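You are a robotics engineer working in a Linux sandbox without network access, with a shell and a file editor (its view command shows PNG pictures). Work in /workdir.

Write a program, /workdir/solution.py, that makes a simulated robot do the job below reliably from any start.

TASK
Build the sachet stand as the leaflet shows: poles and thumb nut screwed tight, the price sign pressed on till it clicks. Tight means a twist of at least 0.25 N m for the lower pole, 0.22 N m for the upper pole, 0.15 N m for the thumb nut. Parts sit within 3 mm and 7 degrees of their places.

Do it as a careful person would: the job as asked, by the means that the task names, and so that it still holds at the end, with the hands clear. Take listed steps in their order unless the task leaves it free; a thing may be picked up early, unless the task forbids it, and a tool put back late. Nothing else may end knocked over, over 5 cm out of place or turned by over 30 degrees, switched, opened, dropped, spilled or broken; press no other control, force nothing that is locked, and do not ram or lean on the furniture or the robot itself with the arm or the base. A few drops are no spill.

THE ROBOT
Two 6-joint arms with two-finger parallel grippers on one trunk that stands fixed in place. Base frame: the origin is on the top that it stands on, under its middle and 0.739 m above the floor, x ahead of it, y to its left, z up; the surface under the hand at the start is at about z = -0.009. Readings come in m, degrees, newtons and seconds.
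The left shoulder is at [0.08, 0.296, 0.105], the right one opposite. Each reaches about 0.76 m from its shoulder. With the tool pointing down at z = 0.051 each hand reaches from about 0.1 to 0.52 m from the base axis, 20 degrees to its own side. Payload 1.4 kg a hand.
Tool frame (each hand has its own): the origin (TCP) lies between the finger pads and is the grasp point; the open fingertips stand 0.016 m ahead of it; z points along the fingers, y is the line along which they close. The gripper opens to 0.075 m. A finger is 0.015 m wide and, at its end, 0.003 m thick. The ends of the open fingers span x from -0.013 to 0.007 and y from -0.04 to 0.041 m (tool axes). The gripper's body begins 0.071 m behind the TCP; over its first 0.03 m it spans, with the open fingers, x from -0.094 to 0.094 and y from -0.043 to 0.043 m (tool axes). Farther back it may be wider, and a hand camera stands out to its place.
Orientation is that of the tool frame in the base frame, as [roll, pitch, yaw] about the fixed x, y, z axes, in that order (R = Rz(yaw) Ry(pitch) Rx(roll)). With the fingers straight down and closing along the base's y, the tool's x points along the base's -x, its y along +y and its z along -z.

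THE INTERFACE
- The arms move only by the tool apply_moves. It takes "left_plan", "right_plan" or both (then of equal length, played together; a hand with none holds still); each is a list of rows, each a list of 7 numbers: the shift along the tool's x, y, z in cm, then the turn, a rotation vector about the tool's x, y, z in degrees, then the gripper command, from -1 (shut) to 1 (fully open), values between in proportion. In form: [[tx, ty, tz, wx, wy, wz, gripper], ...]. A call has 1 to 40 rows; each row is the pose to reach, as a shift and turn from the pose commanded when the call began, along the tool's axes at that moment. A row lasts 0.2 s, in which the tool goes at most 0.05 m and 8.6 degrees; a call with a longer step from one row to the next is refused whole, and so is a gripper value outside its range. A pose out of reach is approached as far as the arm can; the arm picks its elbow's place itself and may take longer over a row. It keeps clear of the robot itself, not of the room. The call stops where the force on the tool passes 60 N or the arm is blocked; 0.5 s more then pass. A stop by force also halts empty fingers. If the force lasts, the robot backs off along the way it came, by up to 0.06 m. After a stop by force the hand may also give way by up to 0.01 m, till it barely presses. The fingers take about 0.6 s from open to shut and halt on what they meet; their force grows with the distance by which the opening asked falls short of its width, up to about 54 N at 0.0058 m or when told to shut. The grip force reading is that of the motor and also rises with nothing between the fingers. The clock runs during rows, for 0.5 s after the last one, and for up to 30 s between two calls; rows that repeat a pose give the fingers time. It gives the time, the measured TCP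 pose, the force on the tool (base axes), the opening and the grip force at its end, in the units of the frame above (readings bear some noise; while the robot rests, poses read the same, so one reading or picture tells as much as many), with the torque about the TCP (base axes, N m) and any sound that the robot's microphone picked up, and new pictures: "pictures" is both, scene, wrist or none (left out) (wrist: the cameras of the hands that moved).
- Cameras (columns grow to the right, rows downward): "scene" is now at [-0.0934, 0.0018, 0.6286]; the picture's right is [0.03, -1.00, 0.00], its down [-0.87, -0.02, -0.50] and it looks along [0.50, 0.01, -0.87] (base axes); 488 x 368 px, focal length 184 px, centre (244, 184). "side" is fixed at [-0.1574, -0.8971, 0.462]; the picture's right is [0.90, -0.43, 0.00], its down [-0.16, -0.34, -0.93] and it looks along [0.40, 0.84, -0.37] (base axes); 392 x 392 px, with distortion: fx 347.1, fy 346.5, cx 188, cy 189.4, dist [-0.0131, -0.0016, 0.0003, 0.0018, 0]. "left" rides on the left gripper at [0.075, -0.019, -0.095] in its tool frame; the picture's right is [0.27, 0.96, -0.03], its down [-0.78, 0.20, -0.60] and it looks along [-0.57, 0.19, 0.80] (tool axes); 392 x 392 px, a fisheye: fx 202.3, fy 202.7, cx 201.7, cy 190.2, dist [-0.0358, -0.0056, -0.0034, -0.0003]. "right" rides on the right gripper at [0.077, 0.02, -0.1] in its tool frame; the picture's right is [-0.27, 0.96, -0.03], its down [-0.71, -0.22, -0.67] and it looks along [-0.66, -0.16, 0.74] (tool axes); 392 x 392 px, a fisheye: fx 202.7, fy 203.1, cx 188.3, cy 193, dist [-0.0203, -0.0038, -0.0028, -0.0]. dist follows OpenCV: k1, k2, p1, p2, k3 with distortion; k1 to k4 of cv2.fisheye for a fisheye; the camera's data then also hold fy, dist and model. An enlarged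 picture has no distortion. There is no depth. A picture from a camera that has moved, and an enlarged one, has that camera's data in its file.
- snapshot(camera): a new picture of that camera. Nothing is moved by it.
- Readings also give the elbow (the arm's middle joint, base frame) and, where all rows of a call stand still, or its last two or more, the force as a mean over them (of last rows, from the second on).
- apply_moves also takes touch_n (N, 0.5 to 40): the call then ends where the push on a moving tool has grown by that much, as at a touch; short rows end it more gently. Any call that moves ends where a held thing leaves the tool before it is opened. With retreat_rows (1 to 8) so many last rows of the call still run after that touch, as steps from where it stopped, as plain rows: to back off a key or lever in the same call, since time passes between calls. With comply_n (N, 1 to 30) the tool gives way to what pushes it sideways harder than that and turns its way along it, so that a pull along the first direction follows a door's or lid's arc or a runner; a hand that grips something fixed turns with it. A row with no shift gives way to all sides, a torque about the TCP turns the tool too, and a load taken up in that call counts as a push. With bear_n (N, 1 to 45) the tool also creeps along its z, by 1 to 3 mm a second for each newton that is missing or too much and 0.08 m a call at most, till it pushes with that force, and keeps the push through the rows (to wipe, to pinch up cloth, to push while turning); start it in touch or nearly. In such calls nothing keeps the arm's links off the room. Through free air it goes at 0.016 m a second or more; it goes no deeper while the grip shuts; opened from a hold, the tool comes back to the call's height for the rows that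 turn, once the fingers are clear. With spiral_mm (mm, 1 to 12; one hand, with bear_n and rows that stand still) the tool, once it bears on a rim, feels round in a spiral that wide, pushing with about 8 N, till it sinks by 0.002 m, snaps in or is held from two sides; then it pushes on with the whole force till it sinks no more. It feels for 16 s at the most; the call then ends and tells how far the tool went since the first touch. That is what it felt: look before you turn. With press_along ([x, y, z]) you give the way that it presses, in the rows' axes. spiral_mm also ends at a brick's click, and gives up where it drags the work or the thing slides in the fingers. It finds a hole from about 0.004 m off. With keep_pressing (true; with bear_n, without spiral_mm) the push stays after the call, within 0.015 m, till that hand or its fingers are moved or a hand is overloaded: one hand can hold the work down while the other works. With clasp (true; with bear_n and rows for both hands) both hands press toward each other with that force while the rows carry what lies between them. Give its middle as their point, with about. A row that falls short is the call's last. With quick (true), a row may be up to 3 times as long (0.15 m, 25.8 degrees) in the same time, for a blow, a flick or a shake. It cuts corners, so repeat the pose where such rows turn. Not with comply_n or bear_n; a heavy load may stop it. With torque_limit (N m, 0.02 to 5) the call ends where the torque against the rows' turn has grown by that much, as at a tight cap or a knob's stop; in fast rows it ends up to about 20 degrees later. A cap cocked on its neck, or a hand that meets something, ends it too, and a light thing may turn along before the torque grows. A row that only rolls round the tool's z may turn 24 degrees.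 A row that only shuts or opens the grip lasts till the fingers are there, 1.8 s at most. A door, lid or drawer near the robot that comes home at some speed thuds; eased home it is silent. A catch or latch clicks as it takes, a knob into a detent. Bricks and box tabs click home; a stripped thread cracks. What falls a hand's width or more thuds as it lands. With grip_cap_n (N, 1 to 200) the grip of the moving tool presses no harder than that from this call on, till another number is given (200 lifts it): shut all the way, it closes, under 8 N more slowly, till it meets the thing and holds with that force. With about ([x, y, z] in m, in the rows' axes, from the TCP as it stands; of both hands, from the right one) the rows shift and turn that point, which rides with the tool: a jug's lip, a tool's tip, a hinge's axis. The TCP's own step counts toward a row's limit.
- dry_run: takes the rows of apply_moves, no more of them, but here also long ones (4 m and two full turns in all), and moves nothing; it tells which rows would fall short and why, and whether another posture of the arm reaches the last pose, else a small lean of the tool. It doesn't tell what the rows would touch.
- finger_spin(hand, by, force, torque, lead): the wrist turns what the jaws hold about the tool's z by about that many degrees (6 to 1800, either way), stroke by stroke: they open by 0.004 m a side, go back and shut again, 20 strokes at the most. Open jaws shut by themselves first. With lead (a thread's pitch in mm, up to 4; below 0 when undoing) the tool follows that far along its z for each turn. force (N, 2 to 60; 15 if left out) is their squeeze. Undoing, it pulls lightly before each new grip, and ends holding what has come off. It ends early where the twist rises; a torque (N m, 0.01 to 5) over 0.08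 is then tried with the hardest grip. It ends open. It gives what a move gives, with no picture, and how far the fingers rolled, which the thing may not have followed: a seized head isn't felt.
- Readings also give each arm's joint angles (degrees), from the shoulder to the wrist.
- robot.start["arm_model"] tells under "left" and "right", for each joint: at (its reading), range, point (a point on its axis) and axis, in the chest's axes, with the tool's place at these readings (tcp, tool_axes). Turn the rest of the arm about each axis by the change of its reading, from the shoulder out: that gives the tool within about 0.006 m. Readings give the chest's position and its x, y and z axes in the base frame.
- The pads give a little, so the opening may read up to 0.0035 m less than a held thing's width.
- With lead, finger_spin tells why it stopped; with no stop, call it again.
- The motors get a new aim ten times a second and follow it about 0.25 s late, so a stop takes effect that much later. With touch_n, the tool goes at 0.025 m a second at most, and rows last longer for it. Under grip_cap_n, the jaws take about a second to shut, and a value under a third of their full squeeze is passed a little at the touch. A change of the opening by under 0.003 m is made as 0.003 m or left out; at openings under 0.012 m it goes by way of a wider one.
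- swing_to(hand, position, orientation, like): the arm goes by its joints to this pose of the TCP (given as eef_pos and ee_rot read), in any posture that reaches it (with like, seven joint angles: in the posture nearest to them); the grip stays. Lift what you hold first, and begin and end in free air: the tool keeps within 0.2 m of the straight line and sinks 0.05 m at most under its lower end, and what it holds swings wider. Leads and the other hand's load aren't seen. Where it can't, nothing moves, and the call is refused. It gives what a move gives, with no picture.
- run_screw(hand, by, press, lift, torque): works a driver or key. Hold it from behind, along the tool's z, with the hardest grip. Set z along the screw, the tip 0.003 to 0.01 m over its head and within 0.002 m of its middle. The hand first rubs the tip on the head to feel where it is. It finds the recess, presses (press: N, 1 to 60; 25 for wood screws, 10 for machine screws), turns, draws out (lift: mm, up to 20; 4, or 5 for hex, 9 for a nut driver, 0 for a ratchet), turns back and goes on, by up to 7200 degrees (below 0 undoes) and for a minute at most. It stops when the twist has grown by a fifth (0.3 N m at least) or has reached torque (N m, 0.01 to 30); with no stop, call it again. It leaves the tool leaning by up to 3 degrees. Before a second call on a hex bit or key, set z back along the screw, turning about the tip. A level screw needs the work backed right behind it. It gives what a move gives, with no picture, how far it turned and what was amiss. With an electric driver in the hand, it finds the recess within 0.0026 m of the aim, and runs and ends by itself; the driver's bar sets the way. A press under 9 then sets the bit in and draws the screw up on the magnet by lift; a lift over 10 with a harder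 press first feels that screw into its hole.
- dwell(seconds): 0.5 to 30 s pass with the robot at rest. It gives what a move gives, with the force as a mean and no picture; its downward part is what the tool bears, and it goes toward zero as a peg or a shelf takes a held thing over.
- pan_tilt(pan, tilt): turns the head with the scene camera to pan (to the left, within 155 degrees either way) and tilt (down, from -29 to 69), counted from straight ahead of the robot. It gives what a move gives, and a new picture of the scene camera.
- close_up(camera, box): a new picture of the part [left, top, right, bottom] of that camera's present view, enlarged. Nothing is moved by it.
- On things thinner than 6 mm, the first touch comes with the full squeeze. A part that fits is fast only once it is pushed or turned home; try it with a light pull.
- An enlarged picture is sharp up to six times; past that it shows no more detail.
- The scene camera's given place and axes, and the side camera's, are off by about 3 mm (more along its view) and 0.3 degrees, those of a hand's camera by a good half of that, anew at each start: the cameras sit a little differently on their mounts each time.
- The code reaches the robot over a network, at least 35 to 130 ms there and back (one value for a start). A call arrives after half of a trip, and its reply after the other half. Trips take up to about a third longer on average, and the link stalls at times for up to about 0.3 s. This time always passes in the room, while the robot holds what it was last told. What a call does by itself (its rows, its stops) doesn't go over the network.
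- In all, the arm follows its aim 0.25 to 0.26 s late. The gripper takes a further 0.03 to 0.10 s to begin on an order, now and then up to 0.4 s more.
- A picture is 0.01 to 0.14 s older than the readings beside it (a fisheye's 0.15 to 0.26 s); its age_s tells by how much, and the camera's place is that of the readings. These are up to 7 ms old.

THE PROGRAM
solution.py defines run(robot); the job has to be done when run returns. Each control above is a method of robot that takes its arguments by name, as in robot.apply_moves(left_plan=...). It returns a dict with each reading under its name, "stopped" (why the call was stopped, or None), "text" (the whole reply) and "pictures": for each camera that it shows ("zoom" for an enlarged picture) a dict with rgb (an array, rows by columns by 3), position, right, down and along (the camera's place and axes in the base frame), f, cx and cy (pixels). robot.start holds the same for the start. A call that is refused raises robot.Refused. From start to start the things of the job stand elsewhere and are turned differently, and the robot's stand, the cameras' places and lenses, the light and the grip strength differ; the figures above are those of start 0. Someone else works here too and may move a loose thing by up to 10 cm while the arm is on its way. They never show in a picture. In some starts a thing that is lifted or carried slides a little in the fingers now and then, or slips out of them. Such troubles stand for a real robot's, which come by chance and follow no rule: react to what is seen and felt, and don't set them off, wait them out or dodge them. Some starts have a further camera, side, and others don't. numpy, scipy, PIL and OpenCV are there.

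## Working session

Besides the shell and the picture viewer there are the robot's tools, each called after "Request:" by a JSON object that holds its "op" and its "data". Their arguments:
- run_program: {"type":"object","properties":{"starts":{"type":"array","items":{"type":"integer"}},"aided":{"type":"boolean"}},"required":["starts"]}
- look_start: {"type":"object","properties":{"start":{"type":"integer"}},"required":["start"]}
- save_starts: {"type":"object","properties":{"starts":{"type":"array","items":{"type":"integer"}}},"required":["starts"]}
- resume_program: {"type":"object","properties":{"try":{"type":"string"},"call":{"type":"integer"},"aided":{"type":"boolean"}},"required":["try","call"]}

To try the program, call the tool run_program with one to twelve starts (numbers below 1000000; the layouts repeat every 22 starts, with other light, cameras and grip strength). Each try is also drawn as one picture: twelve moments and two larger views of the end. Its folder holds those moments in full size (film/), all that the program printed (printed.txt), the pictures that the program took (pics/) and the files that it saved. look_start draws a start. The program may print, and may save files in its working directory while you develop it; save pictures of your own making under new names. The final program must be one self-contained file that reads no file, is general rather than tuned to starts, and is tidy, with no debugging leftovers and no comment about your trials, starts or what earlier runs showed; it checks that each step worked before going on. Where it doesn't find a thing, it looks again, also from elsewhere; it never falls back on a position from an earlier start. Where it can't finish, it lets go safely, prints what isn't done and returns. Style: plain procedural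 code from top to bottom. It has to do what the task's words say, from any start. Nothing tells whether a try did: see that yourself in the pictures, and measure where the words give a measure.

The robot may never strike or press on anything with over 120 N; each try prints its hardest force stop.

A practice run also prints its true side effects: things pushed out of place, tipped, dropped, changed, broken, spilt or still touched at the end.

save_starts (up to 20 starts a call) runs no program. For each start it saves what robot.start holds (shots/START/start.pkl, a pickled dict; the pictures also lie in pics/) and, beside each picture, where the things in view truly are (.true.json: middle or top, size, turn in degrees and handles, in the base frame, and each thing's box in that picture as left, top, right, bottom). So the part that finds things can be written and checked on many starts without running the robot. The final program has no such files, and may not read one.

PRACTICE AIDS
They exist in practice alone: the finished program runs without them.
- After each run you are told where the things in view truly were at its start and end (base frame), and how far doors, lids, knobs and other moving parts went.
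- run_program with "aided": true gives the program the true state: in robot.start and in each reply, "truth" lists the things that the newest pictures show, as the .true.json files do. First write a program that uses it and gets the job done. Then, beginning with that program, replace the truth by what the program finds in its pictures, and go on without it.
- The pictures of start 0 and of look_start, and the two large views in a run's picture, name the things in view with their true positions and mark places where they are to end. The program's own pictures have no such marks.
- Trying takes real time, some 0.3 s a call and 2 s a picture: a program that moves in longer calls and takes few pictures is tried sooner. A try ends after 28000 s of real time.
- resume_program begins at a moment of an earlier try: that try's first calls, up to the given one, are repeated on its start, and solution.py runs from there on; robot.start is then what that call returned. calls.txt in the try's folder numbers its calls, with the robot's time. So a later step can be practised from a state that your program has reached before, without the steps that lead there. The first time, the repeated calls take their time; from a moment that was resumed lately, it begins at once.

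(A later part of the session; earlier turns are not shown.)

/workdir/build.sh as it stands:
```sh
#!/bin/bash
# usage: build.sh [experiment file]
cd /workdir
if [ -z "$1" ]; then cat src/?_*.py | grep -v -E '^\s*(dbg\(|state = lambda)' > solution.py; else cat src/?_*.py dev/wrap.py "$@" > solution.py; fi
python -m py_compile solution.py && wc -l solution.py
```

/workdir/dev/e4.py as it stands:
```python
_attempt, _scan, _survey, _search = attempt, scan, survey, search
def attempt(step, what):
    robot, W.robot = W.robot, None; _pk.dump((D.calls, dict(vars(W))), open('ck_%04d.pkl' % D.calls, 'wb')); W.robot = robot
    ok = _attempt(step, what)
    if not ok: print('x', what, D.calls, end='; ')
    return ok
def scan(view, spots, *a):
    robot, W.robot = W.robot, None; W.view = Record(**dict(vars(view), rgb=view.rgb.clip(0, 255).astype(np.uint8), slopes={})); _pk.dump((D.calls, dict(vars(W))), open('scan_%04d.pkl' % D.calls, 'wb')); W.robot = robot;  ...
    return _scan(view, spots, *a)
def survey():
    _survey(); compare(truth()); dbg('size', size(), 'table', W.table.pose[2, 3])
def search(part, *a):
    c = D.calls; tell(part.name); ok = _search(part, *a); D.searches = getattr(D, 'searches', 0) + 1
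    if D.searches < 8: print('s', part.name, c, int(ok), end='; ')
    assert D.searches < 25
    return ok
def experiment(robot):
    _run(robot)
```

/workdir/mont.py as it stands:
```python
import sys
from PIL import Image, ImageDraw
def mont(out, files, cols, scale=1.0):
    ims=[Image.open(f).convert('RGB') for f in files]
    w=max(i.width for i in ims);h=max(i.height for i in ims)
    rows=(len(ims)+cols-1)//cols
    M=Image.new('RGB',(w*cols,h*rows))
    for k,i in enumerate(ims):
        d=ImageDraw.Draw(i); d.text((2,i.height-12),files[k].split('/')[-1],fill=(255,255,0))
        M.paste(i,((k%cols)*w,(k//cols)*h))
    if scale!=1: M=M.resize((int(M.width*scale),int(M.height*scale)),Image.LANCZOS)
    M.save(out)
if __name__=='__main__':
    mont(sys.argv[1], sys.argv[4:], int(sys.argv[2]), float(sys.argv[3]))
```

```bash
cd /workdir; cmp solution.py tmp/solution_056_final.py && echo same; cat src/h_steps.py
```

```text
same


# ---------------------------------------------------------------- joining

TIP, SHOULDER, PITCH = 232.7, 210.6, 1.25
STACK = {
    "collar": Record(edges=(42, 32), seat=18, grasps=[low_pinch(0, 0, tilt, 10, 2.5) for tilt in (10, 20, 30)]),
    "lower pole": Record(edges=(42,), thread=38, seat=32, torque=0.25, grips=3, grasps=[pinch(0, 58, 0, 10, 3)]),
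    "upper pole": Record(edges=(116,), thread=112, seat=106, torque=0.22, grips=1, grasps=[pinch(0, 57, 0, 35, 5)]),
    "hub": Record(edges=(TIP, SHOULDER), seat=180, grasps=[low_pinch(0, 0, 42, 9, 5)]),
    "cover": Record(edges=(TIP, SHOULDER), seat=202, grasps=[low_pinch(1, 0, 40, 12, 1)]),
    "nut": Record(edges=(TIP, 227), thread=220, seat=SHOULDER, torque=0.15, grips=1, grasps=[low_pinch(1, 0, 40, 12, 3)]),
    "sign": Record(edges=(TIP, 230), seat=222.7, grasps=[low_pinch(0, 0, 41, 6, 6)]),
}
HOOK_GRASP = low_pinch(23, 180, 36, 8, 3)
FLOOR, RIM = 4, 22  # of the hub's pockets
STIFFNESS = np.array([1.4, 1.4, 1.4, 0.175, 0.175, 0.175])  # N m per degree
MOUNTED = spread((0.3, 0.3, 0.5), (0.5, 0.5, 4))
HOVER = 0.02


def on_axis(height):
    """The foot's frame, raised to a height of the drawings."""
    return where(named("foot")) @ up(height * MM * size())


def height_of(part):
    return relation(part, named("foot"))[0][2, 3] / (MM * size())


def stand():
    """The foot and all that is on it, from the bottom up."""
    built = [part for part in W.parts if part.parent is named("foot") or part.parent is named("hub")]
    return [named("foot")] + sorted(built, key=height_of)


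def outward(arm):
    """The direction from the arm's base to the stand, in degrees about the foot's axis."""
    return heading((on_axis(0) - arm.base.pose)[:, 3]) - heading(on_axis(0)[:, 0])


def taken_slots():
    return [heading(part.pose[:, 0]) for part in W.parts if part.parent is named("hub")]


def sight_hooks():
    """See by its hooks how the hub is turned: a light knock may spin it, and its slots all look alike."""
    hub, angles = named("hub"), np.arange(0, 360, 2)
    bar = np.linspace((35, 0, FLOOR + 9), (85, 0, FLOOR + 7), 11) * MM
    points = carry(scaled(relation(hub, W.scene)[0]) @ turn("z", angles), bar).reshape(-1, 3)
    view = taken_slots() and close_up(W.scene, points, 0.005)
    if view:
        yellow = cv2.remap(tint(view.rgb, "yellow"), np.float32([pixels_of(view, points)]), None, cv2.INTER_LINEAR) > 0.35
        shown = ~hidden(W.scene, carry(relation(W.scene, W.table)[0], 0.95 * points))
        evidence = ((yellow - 0.5) * shown).reshape(len(angles), -1).mean(1)
        score = sum(np.roll(evidence, -round(slot / 2)) for slot in taken_slots())
        dbg('SPIN', len(taken_slots()), round(score[np.arange(-2, 3)].max(), 2), round(score.max(), 2), angles[score.argmax()])
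        if score.max() > score[np.arange(-2, 3)].max() + 0.4:
            hub.pose = hub.pose @ turn("z", angles[score.argmax()])
            loosen(hub, spread(0, (0, 0, 8)))


def sight_stand(cameras, drift=0.3):
    """Measure the top of the stand, which may have drifted by so many mm. False if it wasn't there when last in view."""
    loosen(named("foot"), spread((drift, drift, 0), 0))
    if cameras[-1] is W.scene:
        sight_hooks()
    tops = [part for part in stand() if part.name != "hook"][-2:]
    answers = [look(camera, part, draws=4) for camera in cameras for part in tops]
    W.stand_seen = True in answers or W.stand_seen and False not in answers
    return W.stand_seen


def find_stand():
    """Make sure of the stand's place from afar, and search for it if it has been moved."""
    if W.stand_seen and sight_stand([W.scene], 1):
        return True
    for arm in W.arms:
        travel(arm, lookout(arm, 0), 1)
    foot, hub, parts = named("foot"), named("hub"), stand()
    before = foot.pose
    for part in parts:
        part.found = False
    found = search(foot, 6 if len(parts) < 4 else 1)
    for part in parts:
        part.found = True
    if not found:
        reset(foot, W.table, before, FRESH)
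    if hub.parent is foot:
        loosen(hub, spread(0, (0, 0, 15)))
        look(W.scene, hub, draws=30)
    W.stand_seen = False
    W.stand_seen = sight_stand([W.scene]) or found
    return W.stand_seen


def in_line(part, pose):
    """Whether the part is turned about as in this pose."""
    return norm(gap(where(part), pose)[3:]) < 25 * DEG


def hover(arm, part, goal):
    """Bring the held part just over the pose that goal() gives, by sight. From too near, the collar hides the stud."""
    if not go_to(arm, up(HOVER + 0.014 * (part.name == "collar")) @ goal() @ inverse(part.pose)):
        return False
    for lift in (0.01, 0.003):
        if not check_grip(arm, part) or slid(part) or not sight_stand((arm.camera, W.scene)) or not in_line(part, goal()):
            return False
        look(W.scene, part)
        glide(arm, up(lift) @ goal() @ inverse(part.pose), 0.003, rest=2)
    return check_grip(arm, part)


def spiral(radius, rows=38, loops=3):
    """Small shifts that wind out to the radius and come back to the middle."""
    along = np.linspace(0, 1, rows)
    out, angle = radius * np.interp(along, [0, 0.1, 0.85, 1], [0, 0.4, 1, 0]), 2 * np.pi * (loops * along + W.random.uniform())
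    return np.array([shift(x, y, 0) for x, y in zip(out * np.cos(angle), out * np.sin(angle))])


def look_anew(arm, part, tool):
    """Lift the held part off what it has caught on, to this tool pose, and measure both again."""
    glide(arm, tool, 0.002, rest=2)
    if not check_grip(arm, part):
        return False
    look(W.scene, part)
    return sight_stand((arm.camera, W.scene), 1)


def pass_edge(arm, part, spin, edge):
    """Lower the held part over an edge of the stud. Where it catches, feel round for the hole, ever wider and harder."""
    def tool(height):
        return shift(*lead, 0) @ on_axis(edge + height) @ spin @ inverse(part.pose)

    job, lead = STACK[part.name], np.zeros(2)
    room = edge - max(stop for stop in (*job.edges, getattr(job, "thread", job.seat)) if stop < edge)
    for count in range(8):
        deeper = 6 if count > 2 and room > 8 else 0
        if count % 2:
            trace(arm, spiral((2.4 + 0.6 * count) * MM) @ tool(-4 - deeper), free=False)
        elif count and not look_anew(arm, part, tool(3)):
            return False
        glide(arm, tool(-5.5 - deeper), 0.002, free=False)
        dbg('EDGE', part.name, edge, count, rel(part, named('foot')), height_of(part))
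        if height_of(part) < edge - 2.5 - deeper / 3:
            return holds(arm, part) or check_grip(arm, part)
        lead = np.clip(lead - (where(part) - on_axis(0))[:2, 3] / 2, -3 * MM, 3 * MM)
    return False


def rate_turns(arm, tool, angles, opening, lift=0.0):
    """Scores for a tool pose, given in the foot's frame, turned about the stand's axis by each of the angles."""
    tools = on_axis(0) @ turn("z", angles) @ tool
    return rate(arm, tools, stand(), opening, up(lift) @ tools)


def stroke(arm, tool, opening, lift=0.0):
    """The longest run of such turns that the arm can make, clockwise."""
    angles = outward(arm) - heading(-tool[:, 0]) + np.arange(100, -101, -5)
    able = dict(zip(angles, rate_turns(arm, tool, angles, opening, lift) > 0))
    return np.array(max((list(run) for ok, run in itertools.groupby(angles, able.get) if ok), key=len, default=[]))


def withdraw(arm):
    glide(arm, where(arm) @ shift(0, 0, -0.04), rest=2)


def look_on_stud(arm, part):
    """See whether a part that has left the fingers at the stud rides on it."""
    job, spin = STACK[part.name], turn("z", heading(relation(part, named("foot"))[0][:, 0]))
    for height in np.clip(height_of(part), job.seat, getattr(job, "thread", job.seat)), job.edges[-1]:
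        reset(part, named("foot"), up(height * MM * size()) @ spin, MOUNTED)
        part.found, part.play = True, MOUNTED
        if look(arm.camera, part, draws=6) and look(W.scene, part) is not False:
            return True
    return lose(part)


def thread_on(arm, part, choose):
    """Fetch a part and get it over the stud, turned by the angle that choose() gives. Returns that turn, or None."""
    job = STACK[part.name]
    if not fetch(arm, part, all_round(job.grasps)) or not find_stand():
        return None
    angles = stroke(arm, up(job.edges[0] * MM * size()) @ inverse(part.pose), span(part), HOVER)
    if not len(angles):
        put_away(arm)
        return None
    spin = turn("z", choose(angles))
    if hover(arm, part, lambda: on_axis(job.edges[0]) @ spin):
        if all(pass_edge(arm, part, spin, edge) for edge in job.edges):
            return spin
        glide(arm, up((job.edges[0] + 20 - height_of(part)) * MM) @ where(arm), 0.003, rest=2)
        put_away(arm)
        part.sure = False
    if not part.found and norm((where(part) - on_axis(0))[:2, 3]) < 0.008:
        work_fingers(arm, span(part))
        withdraw(arm)
        look_on_stud(arm, part)
    return None


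def middle_of(angles):
    return angles.mean()


def mount(arm, part, height):
    """Let go of a part that now rides on the stud."""
    spin = turn("z", heading(relation(part, named("foot"))[0][:, 0]))
    let_go(arm, part)
    reset(part, named("foot"), up(height * MM * size()) @ spin, MOUNTED)
    part.play = MOUNTED


def reach_for(arm, parts, grasps):
    """Bring the open fingers round one of these parts of the stand, by the handiest of the grasps. Returns that part, or None."""
    if not find_stand():
        return None
    choices = list(itertools.product(parts, grasps))
    part, grasp = choices[rate(arm, np.array([where(part) @ grasp for part, grasp in choices]), stand(), span(parts[0])).argmax()]
    set_opening(arm, span(part))
    near = go_to(arm, where(part) @ grasp @ up(-0.04)) and sight_stand([arm.camera])
    return part if near and glide(arm, where(part) @ grasp, 0.005) else None


def still_there(arm, part):
    """Whether a part that has been let go on the stand has stayed there, as far as the cameras can tell."""
    answers = [look(camera, part, draws=4) for camera in (arm.camera, W.scene)]
    return True in answers or False not in answers or lose(part)


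def is_seated(arm, part):
    """Look at a mounted part, and tell whether it is down on its seat."""
    loosen(part, spread((0, 0, 1), 0))
    seen = sight_stand((arm.camera, W.scene), 1.5) or find_stand()
    dbg('HEIGHT', part.name, seen, height_of(part) - STACK[part.name].seat)
    return seen and height_of(part) < STACK[part.name].seat + 2.5


def swivel(arm, angle):
    """Turn the tool about the stand's axis."""
    tool = up(1 * MM) @ inverse(on_axis(0)) @ where(arm)
    return trace(arm, on_axis(0) @ turn("z", np.linspace(0, angle, int(abs(angle) / 4) + 2)) @ tool, free=False)


def pocket(slot, height):
    """A hook's pose in the hub's frame: in the slot at this angle, with its underside at this height."""
    return turn("z", slot) @ shift(19.55 * MM * size(), 0, height * MM * size())


def leaning(share):
    """The tilt that lets one corner of a hook's head dip into its pocket first."""
    return turn("y", -8 * share) @ turn("x", -6 * share)


def hook_tool():
    """The tool, in the foot's frame, that holds a hook over a slot along the foot's x."""
    return up(STACK["hub"].seat * MM * size()) @ pocket(0, RIM) @ leaning(1) @ HOOK_GRASP


def slot_place(arm):
    """The angle about the foot's axis where a slot is filled, so that the hook can then bring the next slot there."""
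    angles = stroke(arm, hook_tool(), 0.026, HOVER)
    return max(angles.mean() - 30, min(angles[-1] + 15, angles.mean())) if len(angles) else outward(arm) + 180


def slip_on(arm, name):
    """Put the collar, the hub or the cover on."""
    part, seat = named(name), STACK[name].seat
    if part.parent is not named("foot"):
        spin = thread_on(arm, part, middle_of)
        if spin is None:
            return False
        for _ in range(12):
            height = height_of(part)
            if height < seat + 1.5:
                break
            tool = on_axis(max(height - 12, seat - 3)) @ spin @ inverse(part.pose)
            glide(arm, tool, 0.002, free=False)
            if height_of(part) > max(height - 2, seat + 1.5):
                trace(arm, spiral(2 * MM, 14, 1) @ tool, free=False)
        dbg('SEAT', height_of(part) - seat)
        if name == "hub":
            swivel(arm, wrapped(slot_place(arm) - heading(relation(part, named("foot"))[0][:, 0]), 60))
        mount(arm, part, seat if height_of(part) < seat + 3 else height_of(part))
        withdraw(arm)
    if is_seated(arm, part):
        return True
    attach(part, W.table, MOUNTED)
    return False


def twist(arm):
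    """The torque that the tool feels about the stand's axis, against a clockwise turn."""
    lever = (where(arm) - on_axis(0))[:3, 3]
    return W.reply[arm.name + "_ft_torque"][2] + np.cross(lever, W.reply[arm.name + "_contact_force"])[2]


def bear(arm, tools, force):
    """Aim the motors so that the tool, led through these true poses, presses down the stand's axis with the force."""
    aims = []
    for q in joints_for(arm.base.pose, np.array([*tools, tools[-1], tools[-1]])):
        axes, pivots = joint_axes(link_poses(arm.base.pose, q))
        aims.append(read_joints(arm, q) - force * np.cross(axes, on_axis(0)[:3, 3] - pivots)[:, 2] / STIFFNESS)
    return not np.isnan(aims).any() and send(arm, link_poses(arm.nominal, np.clip(aims, *JOINT_RANGE))[5])


def tighten(arm, torque, rows):
    """Grip hard, press down and turn on toward this twist, in small steps of so many rows. Returns the twist held."""
    work_fingers(arm, 0, grip_cap_n=200)
    tool, twists = inverse(on_axis(0)) @ where(arm), []
    for _ in range(14):
        tools = turn("z", np.linspace(0, -np.clip((torque - twist(arm)) / 0.17, 0, 3), rows)) @ tool
        bear(arm, on_axis(0) @ tools, 13)
        tool, twists = tools[-1], twists + [twist(arm)]
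    dbg('TIGHT', np.array(twists), W.reply[arm.name + "_contact_force"])
    bear(arm, [where(arm)], 0)
    return sorted(twists)[-4]


def run_down(arm, part):
    """Turn the part stroke by stroke till it resists, then tighten it, in several grips if it gives. True if it is tight."""
    job, resists, held, misses = STACK[part.name], False, [], 0
    for count in range(70):
        tool = up(height_of(part) * MM * size()) @ job.grasps[0]
        angles = stroke(arm, tool, span(part))
        if len(angles) < 6:
            return False
        sits = resists or held or height_of(part) < job.seat - 0.8
        now = angles.mean() + wrapped(heading(-relation(arm, named("foot"))[0][:, 0]) - angles.mean())
        set_opening(arm, span(part))
        trace(arm, on_axis(0) @ turn("z", np.linspace(now, angles[0], int(abs(angles[0] - now) / 7) + 2)) @ tool, rest=2)
        if sits or count % 3 == 0:
            loosen(part, spread((0, 0, 0.4), (0, 0, 10)))
            if not sight_stand([arm.camera] + [W.scene] * bool(sits), 2 if sits else 0.5) or height_of(part) > job.thread + 8:
                return False
        if sits and height_of(part) < job.seat + 2.5:
            settle(arm, on_axis(0) @ turn("z", angles[0]) @ tool, 1.2 * MM)
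            slow = bool(held) and job.grips > 1
            excess = tighten(arm, job.torque + (0.6 if slow else 0.47), 30 if slow else 2) - job.torque
            held = held + [excess] if excess > 0.1 else []
            if held:
                let_go(arm, part)
                if sum(value > 0.3 for value in held) >= job.grips or len(held) >= job.grips + 3:
                    return True
                continue
        set_opening(arm, 0)
        for piece in np.array_split(angles, 1 + len(angles) // 11 * (height_of(part) < job.seat + 1.5)):
            whole = trace(arm, on_axis(0) @ turn("z", piece) @ tool, free=False, grip_cap_n=17 if part.name == "nut" else 22)
            dbg('TWIST', count, whole, round(twist(arm), 2), 'h', round(height_of(part) - job.seat, 1), len(piece))
            resists = not whole or twist(arm) > 0.18
            if resists:
                break
        misses = misses + 1 if arm.opening < width_of(part) / 2 else 0
        if misses > 1:
            return lose(part)
        swept = 90 + wrapped(angles[0] - heading(-relation(arm, named("foot"))[0][:, 0]) - 90)
        part.pose = up(-PITCH * MM * swept / 360) @ turn("z", -swept) @ part.pose
    return False


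def screw_on(arm, name):
    """Put a pole or the nut on its thread, run it down and tighten it."""
    part, job = named(name), STACK[name]
    if part.parent is not named("foot"):
        spin = thread_on(arm, part, lambda angles: angles[len(angles) // 8])
        if spin is None:
            return False
        glide(arm, on_axis(job.thread - 4) @ spin @ inverse(part.pose), 0.002, free=False)
        dbg('THREAD', height_of(part) - job.thread)
        touch = height_of(part)
        tool = up((touch - 3) * MM * size()) @ spin @ inverse(part.pose)
        angles = stroke(arm, tool, span(part))
        angles = angles - 360 * np.round(angles[:1] / 360)
        trace(arm, on_axis(0) @ turn("z", np.r_[0, angles[angles < 0]]) @ tool, free=False)
        mount(arm, part, np.clip(touch + 0.3, job.thread - 3, job.thread - 0.4))
    elif not reach_for(arm, [part], all_round(job.grasps)):
        return False
    tight = run_down(arm, part)
    work_fingers(arm, span(part), grip_cap_n=200)
    withdraw(arm)
    if not part.found:
        look_on_stud(arm, part)
    return tight and is_seated(arm, part)


def press_on(arm, name):
    """Put the sign on the stud and press harder and harder till it clicks, rocking it a little if it jams."""
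    part, seat = named(name), STACK[name].seat
    if part.parent is not named("foot"):
        W.clicked = False
        spin = thread_on(arm, part, middle_of)
        if spin is None:
            return False
        glide(arm, on_axis(seat) @ spin @ inverse(part.pose), 0.002, free=False)
    elif reach_for(arm, [part], all_round(STACK[name].grasps)):
        work_fingers(arm, 0)
    else:
        return False
    tool, pivot = where(arm), on_axis(seat + 6)
    for force, rock in (6, 0), (10, 0), (14, 0), (18, 0), (18, 3), (22, 3), (25, 4), (28, 3), (28, 5), (33, 4), (33, 6):
        tilts = [nudged(np.eye(4), np.r_[0, 0, 0, T[:3, 3]]) for T in spiral(rock * DEG, 24 if rock else 2, 2)]
        if W.clicked or not bear(arm, pivot @ tilts @ inverse(pivot) @ tool, force) or (tool - where(arm))[2, 3] > 0.022:
            break
        dbg('PRESS', force, rock, rel(part, named('foot')), height_of(part))
    bear(arm, [up(-1.5 * MM) @ tool], 0)
    mount(arm, part, seat + 2 * (not W.clicked))
    withdraw(arm)
    seated = is_seated(arm, part)
    if not W.clicked:
        still_there(arm, part)
    return seated and W.clicked


# ---------------------------------------------------------------- the hooks

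def free_slots():
    return np.array([slot for slot in range(0, 360, 60) if all(abs(wrapped(slot - other)) > 30 for other in taken_slots())])


def hub_angle():
    return heading(named("hub").pose[:, 0])


def rate_slots(arm):
    return rate_turns(arm, hook_tool(), hub_angle() + free_slots(), 0.026, HOVER)


def sink_hook(arm, hook, slot):
    """Work the held hook's head into the pocket under it and down to the floor."""
    hub = named("hub")

    def tool(height, share=0.0):
        return where(hub) @ pocket(slot, height) @ leaning(share) @ inverse(hook.pose)

    def depth():
        return relation(hook, hub)[0][2, 3] / (MM * size())

    state = lambda: gap(np.eye(4), inverse(where(hub) @ pocket(slot, RIM)) @ where(hook)) / spread(1, 1)
    def spun():
        return not in_line(hook, where(hub) @ pocket(slot, RIM))

    for count in range(6):
        glide(arm, tool(RIM - 3.5, 1), 0.002, free=False)
        dbg('HOOK down', state())
        trace(arm, spiral((2.5 + count / 3) * MM) @ tool(RIM - 3.5, 1), rest=2, free=False)
        loosen(hub, MOUNTED)
        if not check_grip(arm, hook):
            return False
        sight_hooks()
        for camera in (arm.camera, W.scene):
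            look(camera, hub, draws=4)
        dbg('HOOK wiggled', state())
        if spun():
            break
        if depth() < RIM - 0.8:
            levelling = np.array([tool(RIM - 6 + 2 * share, share) for share in np.linspace(1, 0, 24)])
            trace(arm, spiral(1.5 * MM, 24, 2) @ levelling, free=False)
            dbg('HOOK level', state())
            stuck = 0
            while depth() > FLOOR + 1.2 and stuck < 3:
                before = depth()
                trace(arm, spiral((1 + stuck) * MM, 12, 1) @ tool(max(before - 7, FLOOR - 4)), free=False)
                stuck += depth() > before - 1
                dbg('HOOK deeper', state())
            if check_grip(arm, hook) and depth() < FLOOR + 2.5:
                return True
        loosen(hub, MOUNTED * [1, 1, 1, 1, 1, 3])
        if not holds(arm, hook) or not look_anew(arm, hook, tool(RIM + 5, depth() > RIM - 2)) or slid(hook) or spun():
            break
    glide(arm, up(0.02) @ where(arm), rest=2)
    return False


def bring_slot(arm):
    """With the hub in its grasp, the hand turns the nearest free slot to where it is filled, or as near as it can."""
    hub, reach = named("hub"), stroke(arm, relation(arm, named("foot"))[0], 0.026)
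    if len(free_slots()) and len(reach):
        reach = reach - 360 * np.round(reach.mean() / 360)
        wanted = wrapped(slot_place(arm) - hub_angle() - free_slots())
        angle = np.clip(wanted[np.argmin(np.abs(wanted - reach.mean()))], reach[-1], reach[0])
        swivel(arm, angle)
        hub.pose = hub.pose @ turn("z", angle)
    loosen(hub, MOUNTED)


def turn_hub(arm):
    """Turn the hub by one of its hooks, or by its rim if it has none."""
    hooks = [part for part in W.parts if part.parent is named("hub")]
    part = reach_for(arm, hooks, [HOOK_GRASP]) if hooks else reach_for(arm, [named("hub")], all_round(STACK["hub"].grasps))
    if part:
        work_fingers(arm, 0)
        bring_slot(arm)
        let_go(arm, part)
        withdraw(arm)
        sight_stand((arm.camera, W.scene))


def urgency(hook):
    """A held hook goes in first, and then the one that is hardest to get at, since each hook on the hub takes room."""
    if is_arm(hook.parent) or not hook.found:
        return 9 if hook.found else -9
    ease = max(rate_grasps(arm, hook, where(hook), grasps_of(hook)).max() for arm in W.arms)
    return 6 - ease if ease > 1 else ease


def hang(arm, count):
    """Drop hooks into the hub's slots till it has so many."""
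    hub = named("hub")
    if len(free_slots()) <= 6 - count:
        return True
    for _ in range(4):
        if rate_slots(arm).max() < 0 and put_away(arm):
            turn_hub(arm)
    loose = [part for part in W.parts if part.name == "hook" and part.parent is not hub]
    hook = max(loose, key=urgency)
    if not fetch(arm, hook, HOOK_GRASP[None]) or not find_stand() or rate_slots(arm).max() < 0:
        return False
    off = np.abs(wrapped(hub_angle() + free_slots() - slot_place(arm)))
    slot = free_slots()[np.argmin(off + 360 * (rate_slots(arm) < 0))]
    if not hover(arm, hook, lambda: where(hub) @ pocket(slot, RIM + 1.3) @ leaning(1)):
        return False
    if not sink_hook(arm, hook, slot):
        put_away(arm)
        return False
    reset(hook, hub, pocket(slot, FLOOR), spread((0.3, 0.3, 1), (1, 2, 1)))
    hook.play = spread(0.5, 2)
    bring_slot(arm)
    let_go(arm, hook)
    withdraw(arm)
    sight_stand((arm.camera, W.scene))
    return still_there(arm, hook)


# ---------------------------------------------------------------- the job

STEPS = [(slip_on, "collar"), (screw_on, "lower pole"), (screw_on, "upper pole"), (slip_on, "hub"),
         *[(hang, count) for count in range(1, 7)], (slip_on, "cover"), (screw_on, "nut"), (press_on, "sign")]


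def attempt(step, what):
    """One try at a step, by the arm that is nearer to the stand."""
    for arm in W.arms:
        arm.barred = []
    try:
        done = step(min(W.arms, key=lambda arm: norm((on_axis(0) - arm.base.pose)[:2, 3])), what)
    except W.robot.Refused as refusal:
        print("The robot refused a call:", refusal)
        return False
    dbg('STEP', what, done)
    return done


def finish():
    """Put down what the hands still hold, and take them clear."""
    for arm in W.arms:
        try:
            if put_away(arm):
                park(arm)
        except W.robot.Refused as refusal:
            print("The robot refused a call:", refusal)


def run(robot):
    begin(robot)
    survey()
    left = list(STEPS)
    while left and named("foot").found and any(attempt(*left[0]) for _ in range(6)):
        left.pop(0)
    finish()
    for step, what in left:
        print("Not done:", f"hook {what}" if step is hang else what)
    if not left:
        print("The sachet stand is built.")
```

View /workdir/runs/056_start229/film.png

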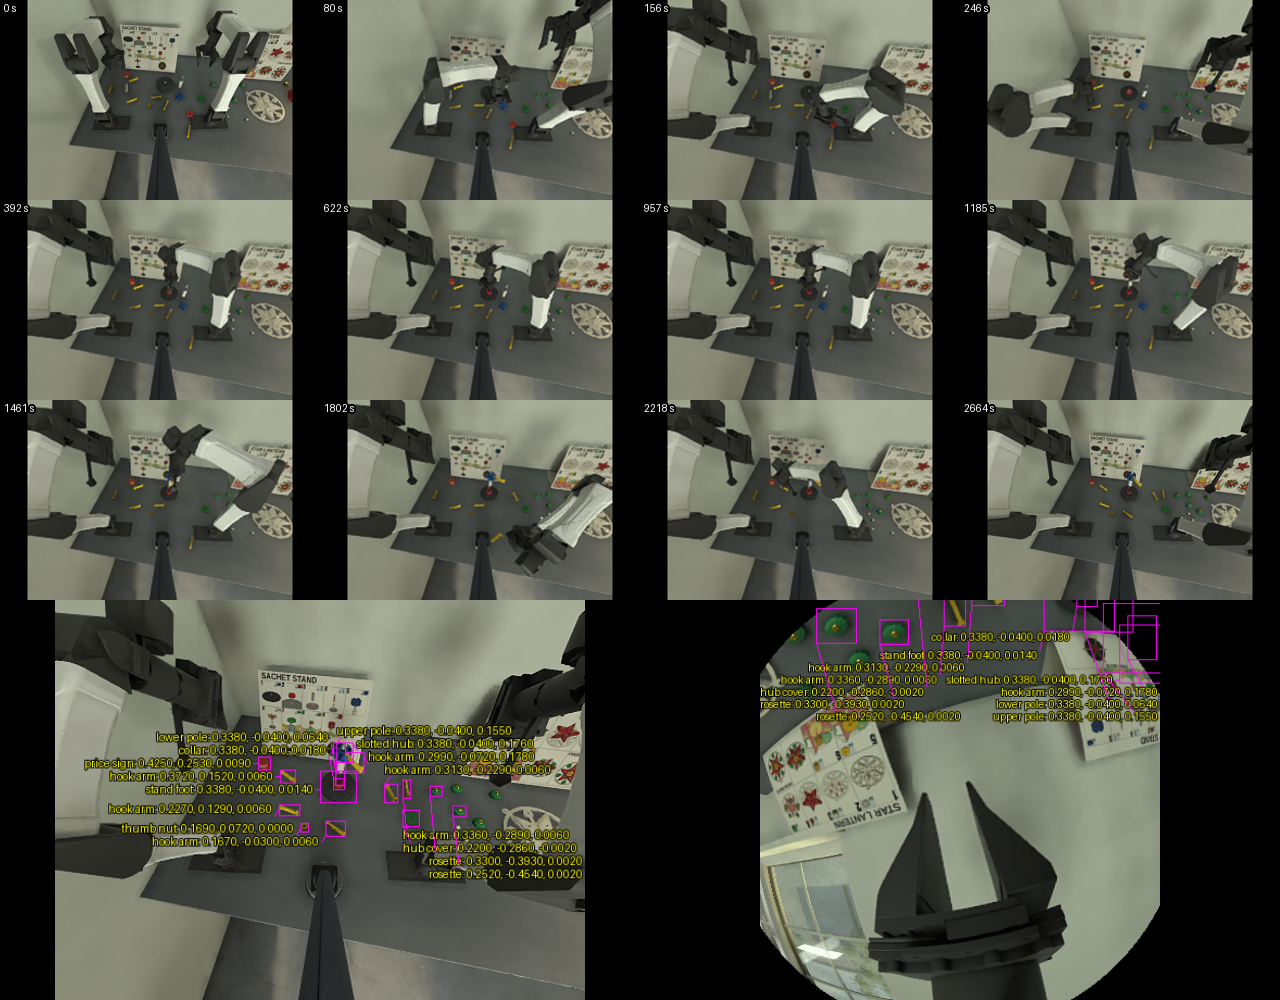

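```bash
cd /workdir && ./build.sh dev/e4.py
```

```text
2461 solution.py
```

Request:
{"op": "run_program", "data": {"starts": [229]}}

```text
start 229: the program ran to its end; ended at 2840 s after 1634 calls; force stops 0; side effects: none; picture: runs/057_start229/film.png
truly, at the start (base frame, m): stand foot middle [0.338, -0.039, 0.014], turned 92.0 degrees; collar middle [0.108, -0.189, 0.0], turned 176.0 degrees; slotted hub middle [0.234, -0.133, 0.004], turned -2.0 degrees; hook arm middle [0.298, 0.354, 0.006], turned -6.0 degrees; hook arm middle [0.167, -0.038, 0.006], turned -26.0 degrees; hook arm middle [0.23, 0.027, 0.006], turned -85.0 degrees; hook arm middle [0.382, 0.196, 0.006], turned -65.0 degrees; hook arm middle [0.002, -0.167, 0.006], turned -16.0 degrees; hook arm middle [0.209, 0.19, 0.006], turned -69.0 degrees; hub cover middle [0.22, -0.286, -0.002], turned 66.0 degrees; lower pole middle [0.298, 0.24, 0.006], turned -172.0 degrees; upper pole middle [0.324, -0.147, 0.054], turned -101.0 degrees; thumb nut middle [0.169, 0.072, 0.0], turned -88.0 degrees; price sign middle [0.425, 0.253, 0.009], turned -81.0 degrees; rosette middle [0.33, -0.393, 0.002], turned -65.0 degrees; rosette middle [0.343, -0.474, 0.002], turned -77.0 degrees
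truly, at the end (base frame, m): stand foot middle [0.337, -0.04, 0.014], turned 84.0 degrees; collar middle [0.337, -0.041, 0.018], turned 167.0 degrees; slotted hub middle [0.336, -0.04, 0.175], turned 0.0 degrees; hook arm middle [0.386, -0.04, 0.18], turned 0.0 degrees; hook arm middle [0.311, 0.003, 0.18], turned 120.0 degrees; hook arm middle [0.286, -0.04, 0.18], turned 180.0 degrees; hook arm middle [0.312, -0.083, 0.18], turned -120.0 degrees; hook arm middle [0.361, -0.083, 0.18], turned -60.0 degrees; hook arm middle [0.361, 0.003, 0.18], turned 60.0 degrees; hub cover middle [0.336, -0.041, 0.189], turned 179.0 degrees; lower pole middle [0.337, -0.04, 0.064], turned 178.0 degrees; upper pole middle [0.337, -0.04, 0.155], turned -84.0 degrees; thumb nut middle [0.337, -0.04, 0.2], turned 126.0 degrees; price sign middle [0.337, -0.04, 0.222], turned -130.0 degrees; rosette middle [0.33, -0.393, 0.002], turned -65.0 degrees; rosette middle [0.252, -0.454, 0.002], turned -39.0 degrees
x 2 791; x 2 932; x 2 1038; s hook 1181 1; x sign 1577; The sachet stand is built.
calls 1634 real s 4889
```

```bash
cd /workdir && ./build.sh && ./dv 057_start229 0 2000 'STEP|SPIN|HEIGHT|SEAT' 120 | tail -90
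```

```text
2340 solution.py
[854] SPIN 1 .0 .0 0
[862] SPIN 1 .0 .0 0
[873] SPIN 1 .0 .0 0
[879] SPIN 1 .0 .0 0
[883] SPIN 1 .0 .0 0
[888] SPIN 1 .05 .05 358
[892] SPIN 1 .32 .32 0
[897] SPIN 1 .23 .23 354
[901] SPIN 1 .45 .45 0
[906] SPIN 1 .41 .41 0
[910] SPIN 1 .5 .5 0
[915] SPIN 1 .5 .5 352
[919] SPIN 1 .5 .5 0
[932] STEP 2 False
[933] SPIN 1 .0 .0 0
[944] SPIN 1 .5 .5 0
[960] SPIN 1 .0 .0 0
[963] SPIN 1 .0 .0 0
[968] SPIN 1 .0 .0 0
[976] SPIN 1 .0 .0 0
[980] SPIN 1 .0 .0 0
[985] SPIN 1 .0 .0 0
[989] SPIN 1 .0 .0 0
[994] SPIN 1 .0 .0 0
[998] SPIN 1 .05 .05 4
[1003] SPIN 1 .09 .09 356
[1007] SPIN 1 .41 .41 0
[1012] SPIN 1 .45 .45 350
[1016] SPIN 1 .5 .5 0
[1021] SPIN 1 .5 .5 352
[1025] SPIN 1 .45 .45 354
[1038] STEP 2 False
[1039] SPIN 1 .5 .5 0
[1052] SPIN 1 .5 .5 0
[1067] SPIN 1 .0 .0 0
[1070] SPIN 1 .0 .0 0
[1074] SPIN 1 .0 .0 0
[1081] SPIN 1 .0 .0 0
[1095] SPIN 2 .73 .73 0
[1101] STEP 2 True
[1136] SPIN 2 .55 .64 6
[1141] SPIN 2 .0 .0 0
[1145] SPIN 2 .0 .0 0
[1153] SPIN 2 .0 .0 0
[1164] SPIN 3 1.27 1.27 0
[1170] STEP 3 True
[1205] SPIN 3 .0 .0 0
[1208] SPIN 3 .0 .0 0
[1213] SPIN 3 .0 .0 0
[1221] SPIN 3 .0 .0 0
[1232] SPIN 4 1.68 1.68 4
[1238] STEP 4 True
[1251] SPIN 4 1.91 1.91 0
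[1256] SPIN 4 .5 .5 0
[1261] SPIN 4 .5 .5 0
[1269] SPIN 4 .36 .36 4
[1273] SPIN 4 .45 .5 6
[1280] SPIN 4 .32 .36 6
[1291] SPIN 5 2.14 2.14 2
[1297] STEP 5 True
[1307] SPIN 5 2.41 2.41 0
[1312] SPIN 5 1.0 1.0 0
[1317] SPIN 5 .86 .95 6
[1324] SPIN 5 .77 .77 0
[1338] SPIN 6 .45 .55 6
[1341] STEP 6 True
[1353] SPIN 6 3.0 3.0 0
[1359] SPIN 6 2.55 2.55 0
[1366] SPIN 6 2.45 2.45 0
[1378] SPIN 6 2.0 2.0 0
[1382] SEAT .24144404864867397
[1387] SPIN 6 2.0 2.0 0
[1389] HEIGHT cover True -.1688536437810626
[1389] STEP cover True
[1400] SPIN 6 1.64 1.64 58
[1404] SPIN 6 2.5 2.5 2
[1409] SPIN 6 2.36 2.36 0
[1471] SPIN 6 2.0 2.0 0
[1495] SPIN 6 2.0 2.0 0
[1522] SPIN 6 2.45 2.45 56
[1526] HEIGHT nut True -.5363389586879919
[1526] STEP nut True
[1573] SPIN 6 1.77 1.77 56
[1577] STEP sign False
[1597] SPIN 6 .32 .32 56
[1600] SPIN 6 2.41 2.41 0
[1608] SPIN 6 2.32 2.32 0
[1631] SPIN 6 2.41 2.41 0
[1633] HEIGHT sign True .04842716895251442
[1633] STEP sign True
```

```bash
cd /workdir && ./dv 057_start229 560 1350 'HOOK|STEP|SEAT|HEIGHT' 110 | head -130
```

```text
[572] HEIGHT upper pole True .15764588141668412
[572] STEP upper pole True
[605] SEAT -.6257052984489064
[613] HEIGHT hub True .07461852251398682
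[613] STEP hub True
[634] HOOK down [-.1 -.6 1.35 -6.44 -7.38 -.28]
[637] HOOK wiggled [-2.07 -2.21 1.28 -7.41 -7.48 .11]
[641] HOOK down [-1.52 .39 1.84 -5.98 -7.2 -.07]
[644] HOOK wiggled [-2.51 .5 -.3 -5.89 -7.4 1.36]
[648] HOOK down [-.71 .62 2.19 -6.44 -7.38 -.5]
[651] HOOK wiggled [-1.96 -2.74 1.16 -7.25 -7.59 5.9]
[655] HOOK down [-1.51 -.17 1.08 -6.06 -7.37 -.15]
[658] HOOK wiggled [-2.19 .3 -1. -6.1 -8.21 1.05]
[659] HOOK level [-2.6 -.19 -5.56 .3 .26 -.13]
[660] HOOK deeper [-1.93 -.88 -11.09 -.15 .53 -.44]
[661] HOOK deeper [-2.78 -.5 -13.12 -.67 .72 -.19]
[662] HOOK deeper [-2.24 -.25 -14.22 -.59 .92 -.08]
[663] HOOK deeper [-2.15 -.83 -14.69 -.6 .84 -.09]
[664] HOOK deeper [-3.18 -.53 -15.27 -.67 1.02 -.23]
[665] HOOK deeper [-2.5 -.4 -14.89 -.54 .94 -.12]
[678] STEP 1 True
[726] HOOK down [-.32 -.22 -.15 -6.2 -7.65 -.3]
[730] HOOK wiggled [-2. .18 .36 -6.62 -6.01 -.22]
[735] HOOK down [-.32 .14 3.31 -6.52 -7.32 -.33]
[739] HOOK wiggled [-2.11 -1.45 3.81 -7.15 -7.41 4.16]
[744] HOOK down [-.23 -.09 3.9 -6.66 -7.41 -.02]
[748] HOOK wiggled [-1.83 -2.23 3.47 -8.51 -7.13 8.97]
[753] HOOK down [-.22 .19 3.64 -6.73 -7.59 -.11]
[757] HOOK wiggled [-1.44 -2.34 3.26 -7.66 -8.04 .75]
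[762] HOOK down [-.1 .78 3.24 -6.65 -7.61 -.19]
[766] HOOK wiggled [-.56 -2.6 3.54 -8.46 -7.9 1.85]
[771] HOOK down [1.5 .4 4.27 -6.81 -7.97 -.08]
[775] HOOK wiggled [.65 -3.3 3.03 -8.68 -9.21 2.24]
[791] STEP 2 False
[859] HOOK down [-.28 -1.04 -2.36 -5.91 -7.72 -.09]
[863] HOOK wiggled [-2.41 -.28 -.92 -6.74 -5.65 -.44]
[864] HOOK level [-1.8 -.74 -7.26 .11 -.03 -.32]
[865] HOOK deeper [-1.06 -.95 -10.82 -.3 .21 -.19]
[866] HOOK deeper [-1.95 -.3 -12.35 -.43 .67 .21]
[867] HOOK deeper [-1.03 -.94 -12.82 -.81 .79 -.03]
[868] HOOK deeper [-1.82 .1 -13.6 -.57 .99 -.01]
[869] HOOK deeper [-1.38 -1.06 -14.53 -.37 .83 .04]
[876] HOOK down [-3.08 -.37 -.53 -5.74 -7.2 -.47]
[880] HOOK wiggled [-2.93 -.02 -.21 -6.56 -6.67 .77]
[885] HOOK down [-1.1 -2.88 2.13 -6.85 -7.64 -.11]
[889] HOOK wiggled [-1.05 -1.98 2.28 -6.4 -8.78 9.15]
[894] HOOK down [.31 -1.95 1.64 -6.91 -7.52 .04]
[898] HOOK wiggled [-1.68 -2.38 2.27 -7.58 -8.56 6.01]
[903] HOOK down [-.67 -.59 2.16 -6.82 -7.3 -.16]
[907] HOOK wiggled [-1.6 -2.24 2.39 -7.57 -8.41 4.2]
[912] HOOK down [.89 -.41 3.05 -6.91 -7.78 -.2]
[916] HOOK wiggled [.91 -2.18 2.46 -8.01 -9.42 2.47]
[932] STEP 2 False
[973] HOOK down [-.07 -.98 1.98 -6.83 -7.54 -.11]
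[977] HOOK wiggled [-2.21 -1.25 2.16 -7.37 -7.81 -2.92]
[982] HOOK down [.18 .26 2.61 -6.32 -7.37 -.07]
[986] HOOK wiggled [-2.33 -.2 1.71 -7.08 -7.9 5.6]
[991] HOOK down [-.26 .41 2.18 -6.51 -7.21 -.22]
[995] HOOK wiggled [-2.16 -3.3 2.59 -7.94 -7.84 2.84]
[1000] HOOK down [-.18 .75 2.75 -6.49 -7.54 -.33]
[1004] HOOK wiggled [-1.38 -4.14 1.93 -8.96 -7.49 8.15]
[1009] HOOK down [-1.08 .44 2.24 -6.76 -7.49 -.21]
[1013] HOOK wiggled [-1.05 -2.86 2.06 -7.96 -8.1 5.67]
[1018] HOOK down [1. .05 2.81 -6.89 -7.85 -.22]
[1022] HOOK wiggled [.18 -3.12 1.99 -8.8 -9.58 2.53]
[1038] STEP 2 False
[1078] HOOK down [-.34 .42 1.81 -6.44 -7.56 -.34]
[1082] HOOK wiggled [-2.72 .04 -1.4 -6.27 -7.25 -.24]
[1083] HOOK level [-1.95 -.67 -4.91 -.22 .02 -.14]
[1084] HOOK deeper [-2.51 .58 -11.07 .21 .33 -.3]
[1085] HOOK deeper [-2.42 .09 -14.61 -.42 .65 -.15]
[1086] HOOK deeper [-2.39 .09 -14.96 -.74 .85 -.1]
[1087] HOOK deeper [-2.56 .74 -15.01 -.68 1.02 -.25]
[1088] HOOK deeper [-2.76 .59 -15.27 -.36 .82 -.29]
[1101] STEP 2 True
[1150] HOOK down [-.44 .09 -2.66 -5.97 -7.77 -.3]
[1154] HOOK wiggled [-.36 .64 -1.58 -6. -7.97 -1.46]
[1155] HOOK level [-.92 .01 -8.55 .2 -.46 -.07]
[1156] HOOK deeper [-.12 1.3 -15.5 -.2 .18 -.34]
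[1157] HOOK deeper [-1.58 .69 -16.63 -.37 .66 -.08]
[1170] STEP 3 True
[1218] HOOK down [.08 -.38 -1.15 -6.31 -7.81 -.29]
[1222] HOOK wiggled [-.11 .44 -3.85 -5.85 -8.12 .55]
[1223] HOOK level [.7 .49 -4.02 -.07 -.06 .02]
[1224] HOOK deeper [-.32 .33 -12.34 .16 -.18 .13]
[1225] HOOK deeper [-.49 .42 -18.16 -.15 .25 .01]
[1238] STEP 4 True
[1266] HOOK down [.89 .1 -.31 -6.32 -7.67 -.39]
[1270] HOOK wiggled [-1.98 -.24 .83 -7.16 -7.93 -1.48]
[1277] HOOK down [-.1 .5 -2.49 -5.67 -8.23 -.42]
[1281] HOOK wiggled [.16 .52 -3.58 -5.61 -7.73 .86]
[1282] HOOK level [0. .82 -5.01 .16 -.1 .11]
[1283] HOOK deeper [-.25 -.03 -11.31 .16 .11 .12]
[1284] HOOK deeper [-.48 .26 -17.64 .17 -.06 -.03]
[1297] STEP 5 True
[1321] HOOK down [-.16 -.07 1.62 -6.51 -7.58 -.57]
[1325] HOOK wiggled [-1.64 -.13 -1.5 -6.31 -7.57 -.17]
[1326] HOOK level [-1.34 .38 -5.84 .14 .38 -.35]
[1327] HOOK deeper [-1.34 -.27 -11. -.18 .42 -.22]
[1328] HOOK deeper [-1.33 -.06 -13.5 -.52 .63 -.15]
[1329] HOOK deeper [-1.23 -.28 -14.96 -.61 .73 -.05]
[1330] HOOK deeper [-1.82 .15 -15.12 -.78 .83 -.28]
[1331] HOOK deeper [-2.53 .82 -15.13 -.58 .99 -.4]
[1332] HOOK deeper [-1.99 -.23 -15.25 -.57 1.1 -.37]
[1341] STEP 6 True
```

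```bash
cd /workdir && ./dv 057_start229 700 745 '.' 150 | head -90
```

```text
[700] mv l 20} t 1507.9 [.2851,.2536,.3205] F [-1.3,-.9,-1.8] M [-.02,-.04,-.04] w .0248 .0
[700] MISS 1.5 0
[701] swing_to {'hand': 'left','position': [.29,.25,.32],'orientation': [178.5,45.5,168.0]} t 1508.7 [.2846,.2531,.32] F [-.2,.8,-.8] M [-.01,.0,.02] 
[702] fit scene sign sup .83 sh 1.00 sur 4 mm [-.3 .3 .1] deg [.3 -3.4 -5.]
[703] fit scene hook sup .86 sh 1.00 sur 2 mm [.8 -.8 1.2] deg [-.3 .3 .2]
[704] mv r 36} t 1516.8 [.3804,.1924,.0735] F [2.3,4.1,.2] M [.01,.02,.0] w .0248 .1
[704] MISS .4 3
[705] fit right hook sup .77 sh 1.00 sur 1 mm [.2 -.3 .2] deg [.3 -0. -.1]
[706] mv r 6} t 1518.7 [.375,.1953,.0447] F [2.9,3.6,.4] M [-.01,.0,.02] w .0248 .0
[707] fit right hook sup .75 sh 1.00 sur 2 mm [.4 -.1 1.1] deg [-0. .1 -.3]
[708] mv r 5} t 1520.3 [.3748,.1963,.0244] F [.4,.4,2.0] M [-.01,.03,-.02] w .0248 .0
[709] mv r 2} t 1521.5 [.3751,.1973,.0246] F [.0,-1.4,.7] M [-.09,.01,-.05] w .0058 49.4
[710] mv r 8} t 1523.7 [.3772,.1948,.0614] F [-1.2,-.6,-1.4] M [.0,-.02,-.01] w .0058 49.5
[711] fit right hook sup .73 sh .61 sur 2 mm [.1 -.3 .7] deg [-.8 .1 -.6]
[712] SPIN 1 .0 .0 0
[713] mv r 34} t 1532.2 [.4173,.1069,.4891] F [1.8,1.9,2.0] M [-.05,-.02,.0] w .0058 49.8
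[714] mv r 31} t 1538.9 [.2949,-.0415,.2357] F [1.2,1.5,2.0] M [-.02,.06,.0] w .0058 49.7
[714] MISS .5 3
[715] fit right hook sup .53 sh .43 sur 4 mm [.2 2.4 1.2] deg [-2.7 .4 .1]
[716] SPIN 1 .0 .0 0
[717] fit right hub sup .69 sh .58 sur 1 mm [-.5 -.2 .7] deg [0. .2 -.1]
[718] fit scene hub sup .59 sh .30 sur 0 mm [.1 .2 .1] deg [-.4 .8 .2]
[719] mv r 6} t 1541.2 [.2937,-.0414,.2248] F [1.0,1.5,1.2] M [-.03,.03,.01] w .0058 50.0
[720] fit right hook sup .64 sh .45 sur 10 mm [1.4 4.5 1.5] deg [-5.2 1.6 -.8]
[721] SPIN 1 .0 .0 0
[722] fit right upper pole sup .86 sh .26 sur 1 mm [-.7 .3 .7] deg [-3.6 -8.3 4.6]
[723] fit right hub sup .70 sh .44 sur 6 mm [-.2 1.2 .4] deg [-.1 .1 .1]
[724] mv r 5} t 1543.2 [.2949,-.042,.2179] F [-.9,-.1,-.4] M [.04,-.02,-.05] w .0058 49.9
[725] fit right hook sup .73 sh .57 sur 4 mm [-3.1 -7. .6] deg [7. -2.8 .5]
[726] mv r 6} t 1545.1 [.2946,-.0418,.2136] F [1.2,2.1,2.0] M [-.02,.04,-.02] w .0058 50.0
[726] HOOK down [-.32 -.22 -.15 -6.2 -7.65 -.3]
[727] mv r 40} t 1553.7 [.2955,-.0416,.2126] F [-1.7,-.7,-1.4] M [-.02,-.01,-.04] w .0058 50.0
[728] fit right hook sup .74 sh .50 sur 4 mm [.9 1.6 1.7] deg [-2.4 1.1 -.3]
[729] SPIN 1 .0 .0 0
[730] fit right hub sup .66 sh .32 sur 3 mm [.3 -1.1 .7] deg [.2 -.4 -.3]
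[730] HOOK wiggled [-2. .18 .36 -6.62 -6.01 -.22]
[731] mv r 5} t 1555.6 [.2942,-.0415,.2173] F [-1.7,-1.1,-2.5] M [.0,-.07,.02] w .0058 50.3
[732] fit right hook sup .74 sh .50 sur 1 mm [.3 .5 1.] deg [-.8 .4 -.3]
[733] SPIN 1 .0 .0 0
[734] fit right hub sup .59 sh .33 sur 6 mm [.9 .3 -.3] deg [-1.1 -1. 2.3]
[735] mv r 5} t 1557.5 [.2931,-.0393,.2164] F [.4,.9,3.4] M [-.02,-.04,.05] w .0058 50.6
[735] HOOK down [-.32 .14 3.31 -6.52 -7.32 -.33]
[736] mv r 40} t 1566.1 [.294,-.0363,.2159] F [2.1,1.9,2.7] M [.01,-.02,.03] w .0058 50.7
[737] fit right hook sup .73 sh .52 sur 1 mm [.3 .7 .9] deg [-1. .4 -.2]
[738] SPIN 1 .0 .0 0
[739] fit right hub sup .61 sh .34 sur 6 mm [-.4 .1 .1] deg [-2.9 -4. 1.6]
[739] HOOK wiggled [-2.11 -1.45 3.81 -7.15 -7.41 4.16]
[740] mv r 4} t 1567.8 [.2921,-.0346,.2167] F [-2.3,-1.6,-2.2] M [.03,.0,.05] w .0058 49.4
[741] fit right hook sup .76 sh .49 sur 0 mm [.1 -.1 .5] deg [-0. .1 -.2]
[742] SPIN 1 .0 .05 6
[743] fit right hub sup .61 sh .32 sur 1 mm [.5 .3 .2] deg [-.3 -.4 .9]
[744] mv r 5} t 1569.8 [.2918,-.0347,.2165] F [.8,1.5,4.5] M [-.06,.01,.0] w .0058 49.7
[744] HOOK down [-.23 -.09 3.9 -6.66 -7.41 -.02]
[745] mv r 40} t 1578.4 [.2941,-.0291,.2152] F [-2.2,-2.6,-.9] M [.01,-.06,-.01] w .0058 49.8
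```

```bash
cd /workdir && d=runs/057_start229; f=$(for c in 711 715 720 725 728 730 734 739; do ls $d/fit_*${c}_* 2>/dev/null | grep -E "fit_0*${c}_" | head -1; done); echo $f; python3 mont.py tmp/m.png 4 0.8 $f; ./dv 057_start229 0 1634 'SIZE|size' 120 | tail -3; sed -n 1,200p src/d_vision.py | grep -n "^def " 
```

```text
runs/057_start229/fit_0711_233.jpg runs/057_start229/fit_0715_234.jpg runs/057_start229/fit_0720_237.jpg runs/057_start229/fit_0725_240.jpg runs/057_start229/fit_0728_241.jpg runs/057_start229/fit_0730_242.jpg runs/057_start229/fit_0734_244.jpg runs/057_start229/fit_0739_246.jpg
[65] size .9412722581738979 table -.003101676883017253
8:def balance(rgb, least):
15:def developed(camera, picture):
23:def pixels_of(view, points):
27:def rays_of(view, pixels):
31:def lens_pixels(camera, points):
42:def hue_of(colour):
46:def tint(rgb, colour):
54:def slopes(view, colour, shrink):
69:def response(view, edges, pixels, shrink):
82:def scaled(T):
86:def entry_depth(planes, rays):
94:def blockers(camera, spared):
104:def screens(camera, part, seen_at):
119:def outline(view, shape, T, hiding, count):
152:def best_shift(view, edges, covariance):
164:def edge_rates(view, edges, origin):
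171:def fit_edges(view, shape, T, covariance, hiding, window):
198:def with_size(H):
```

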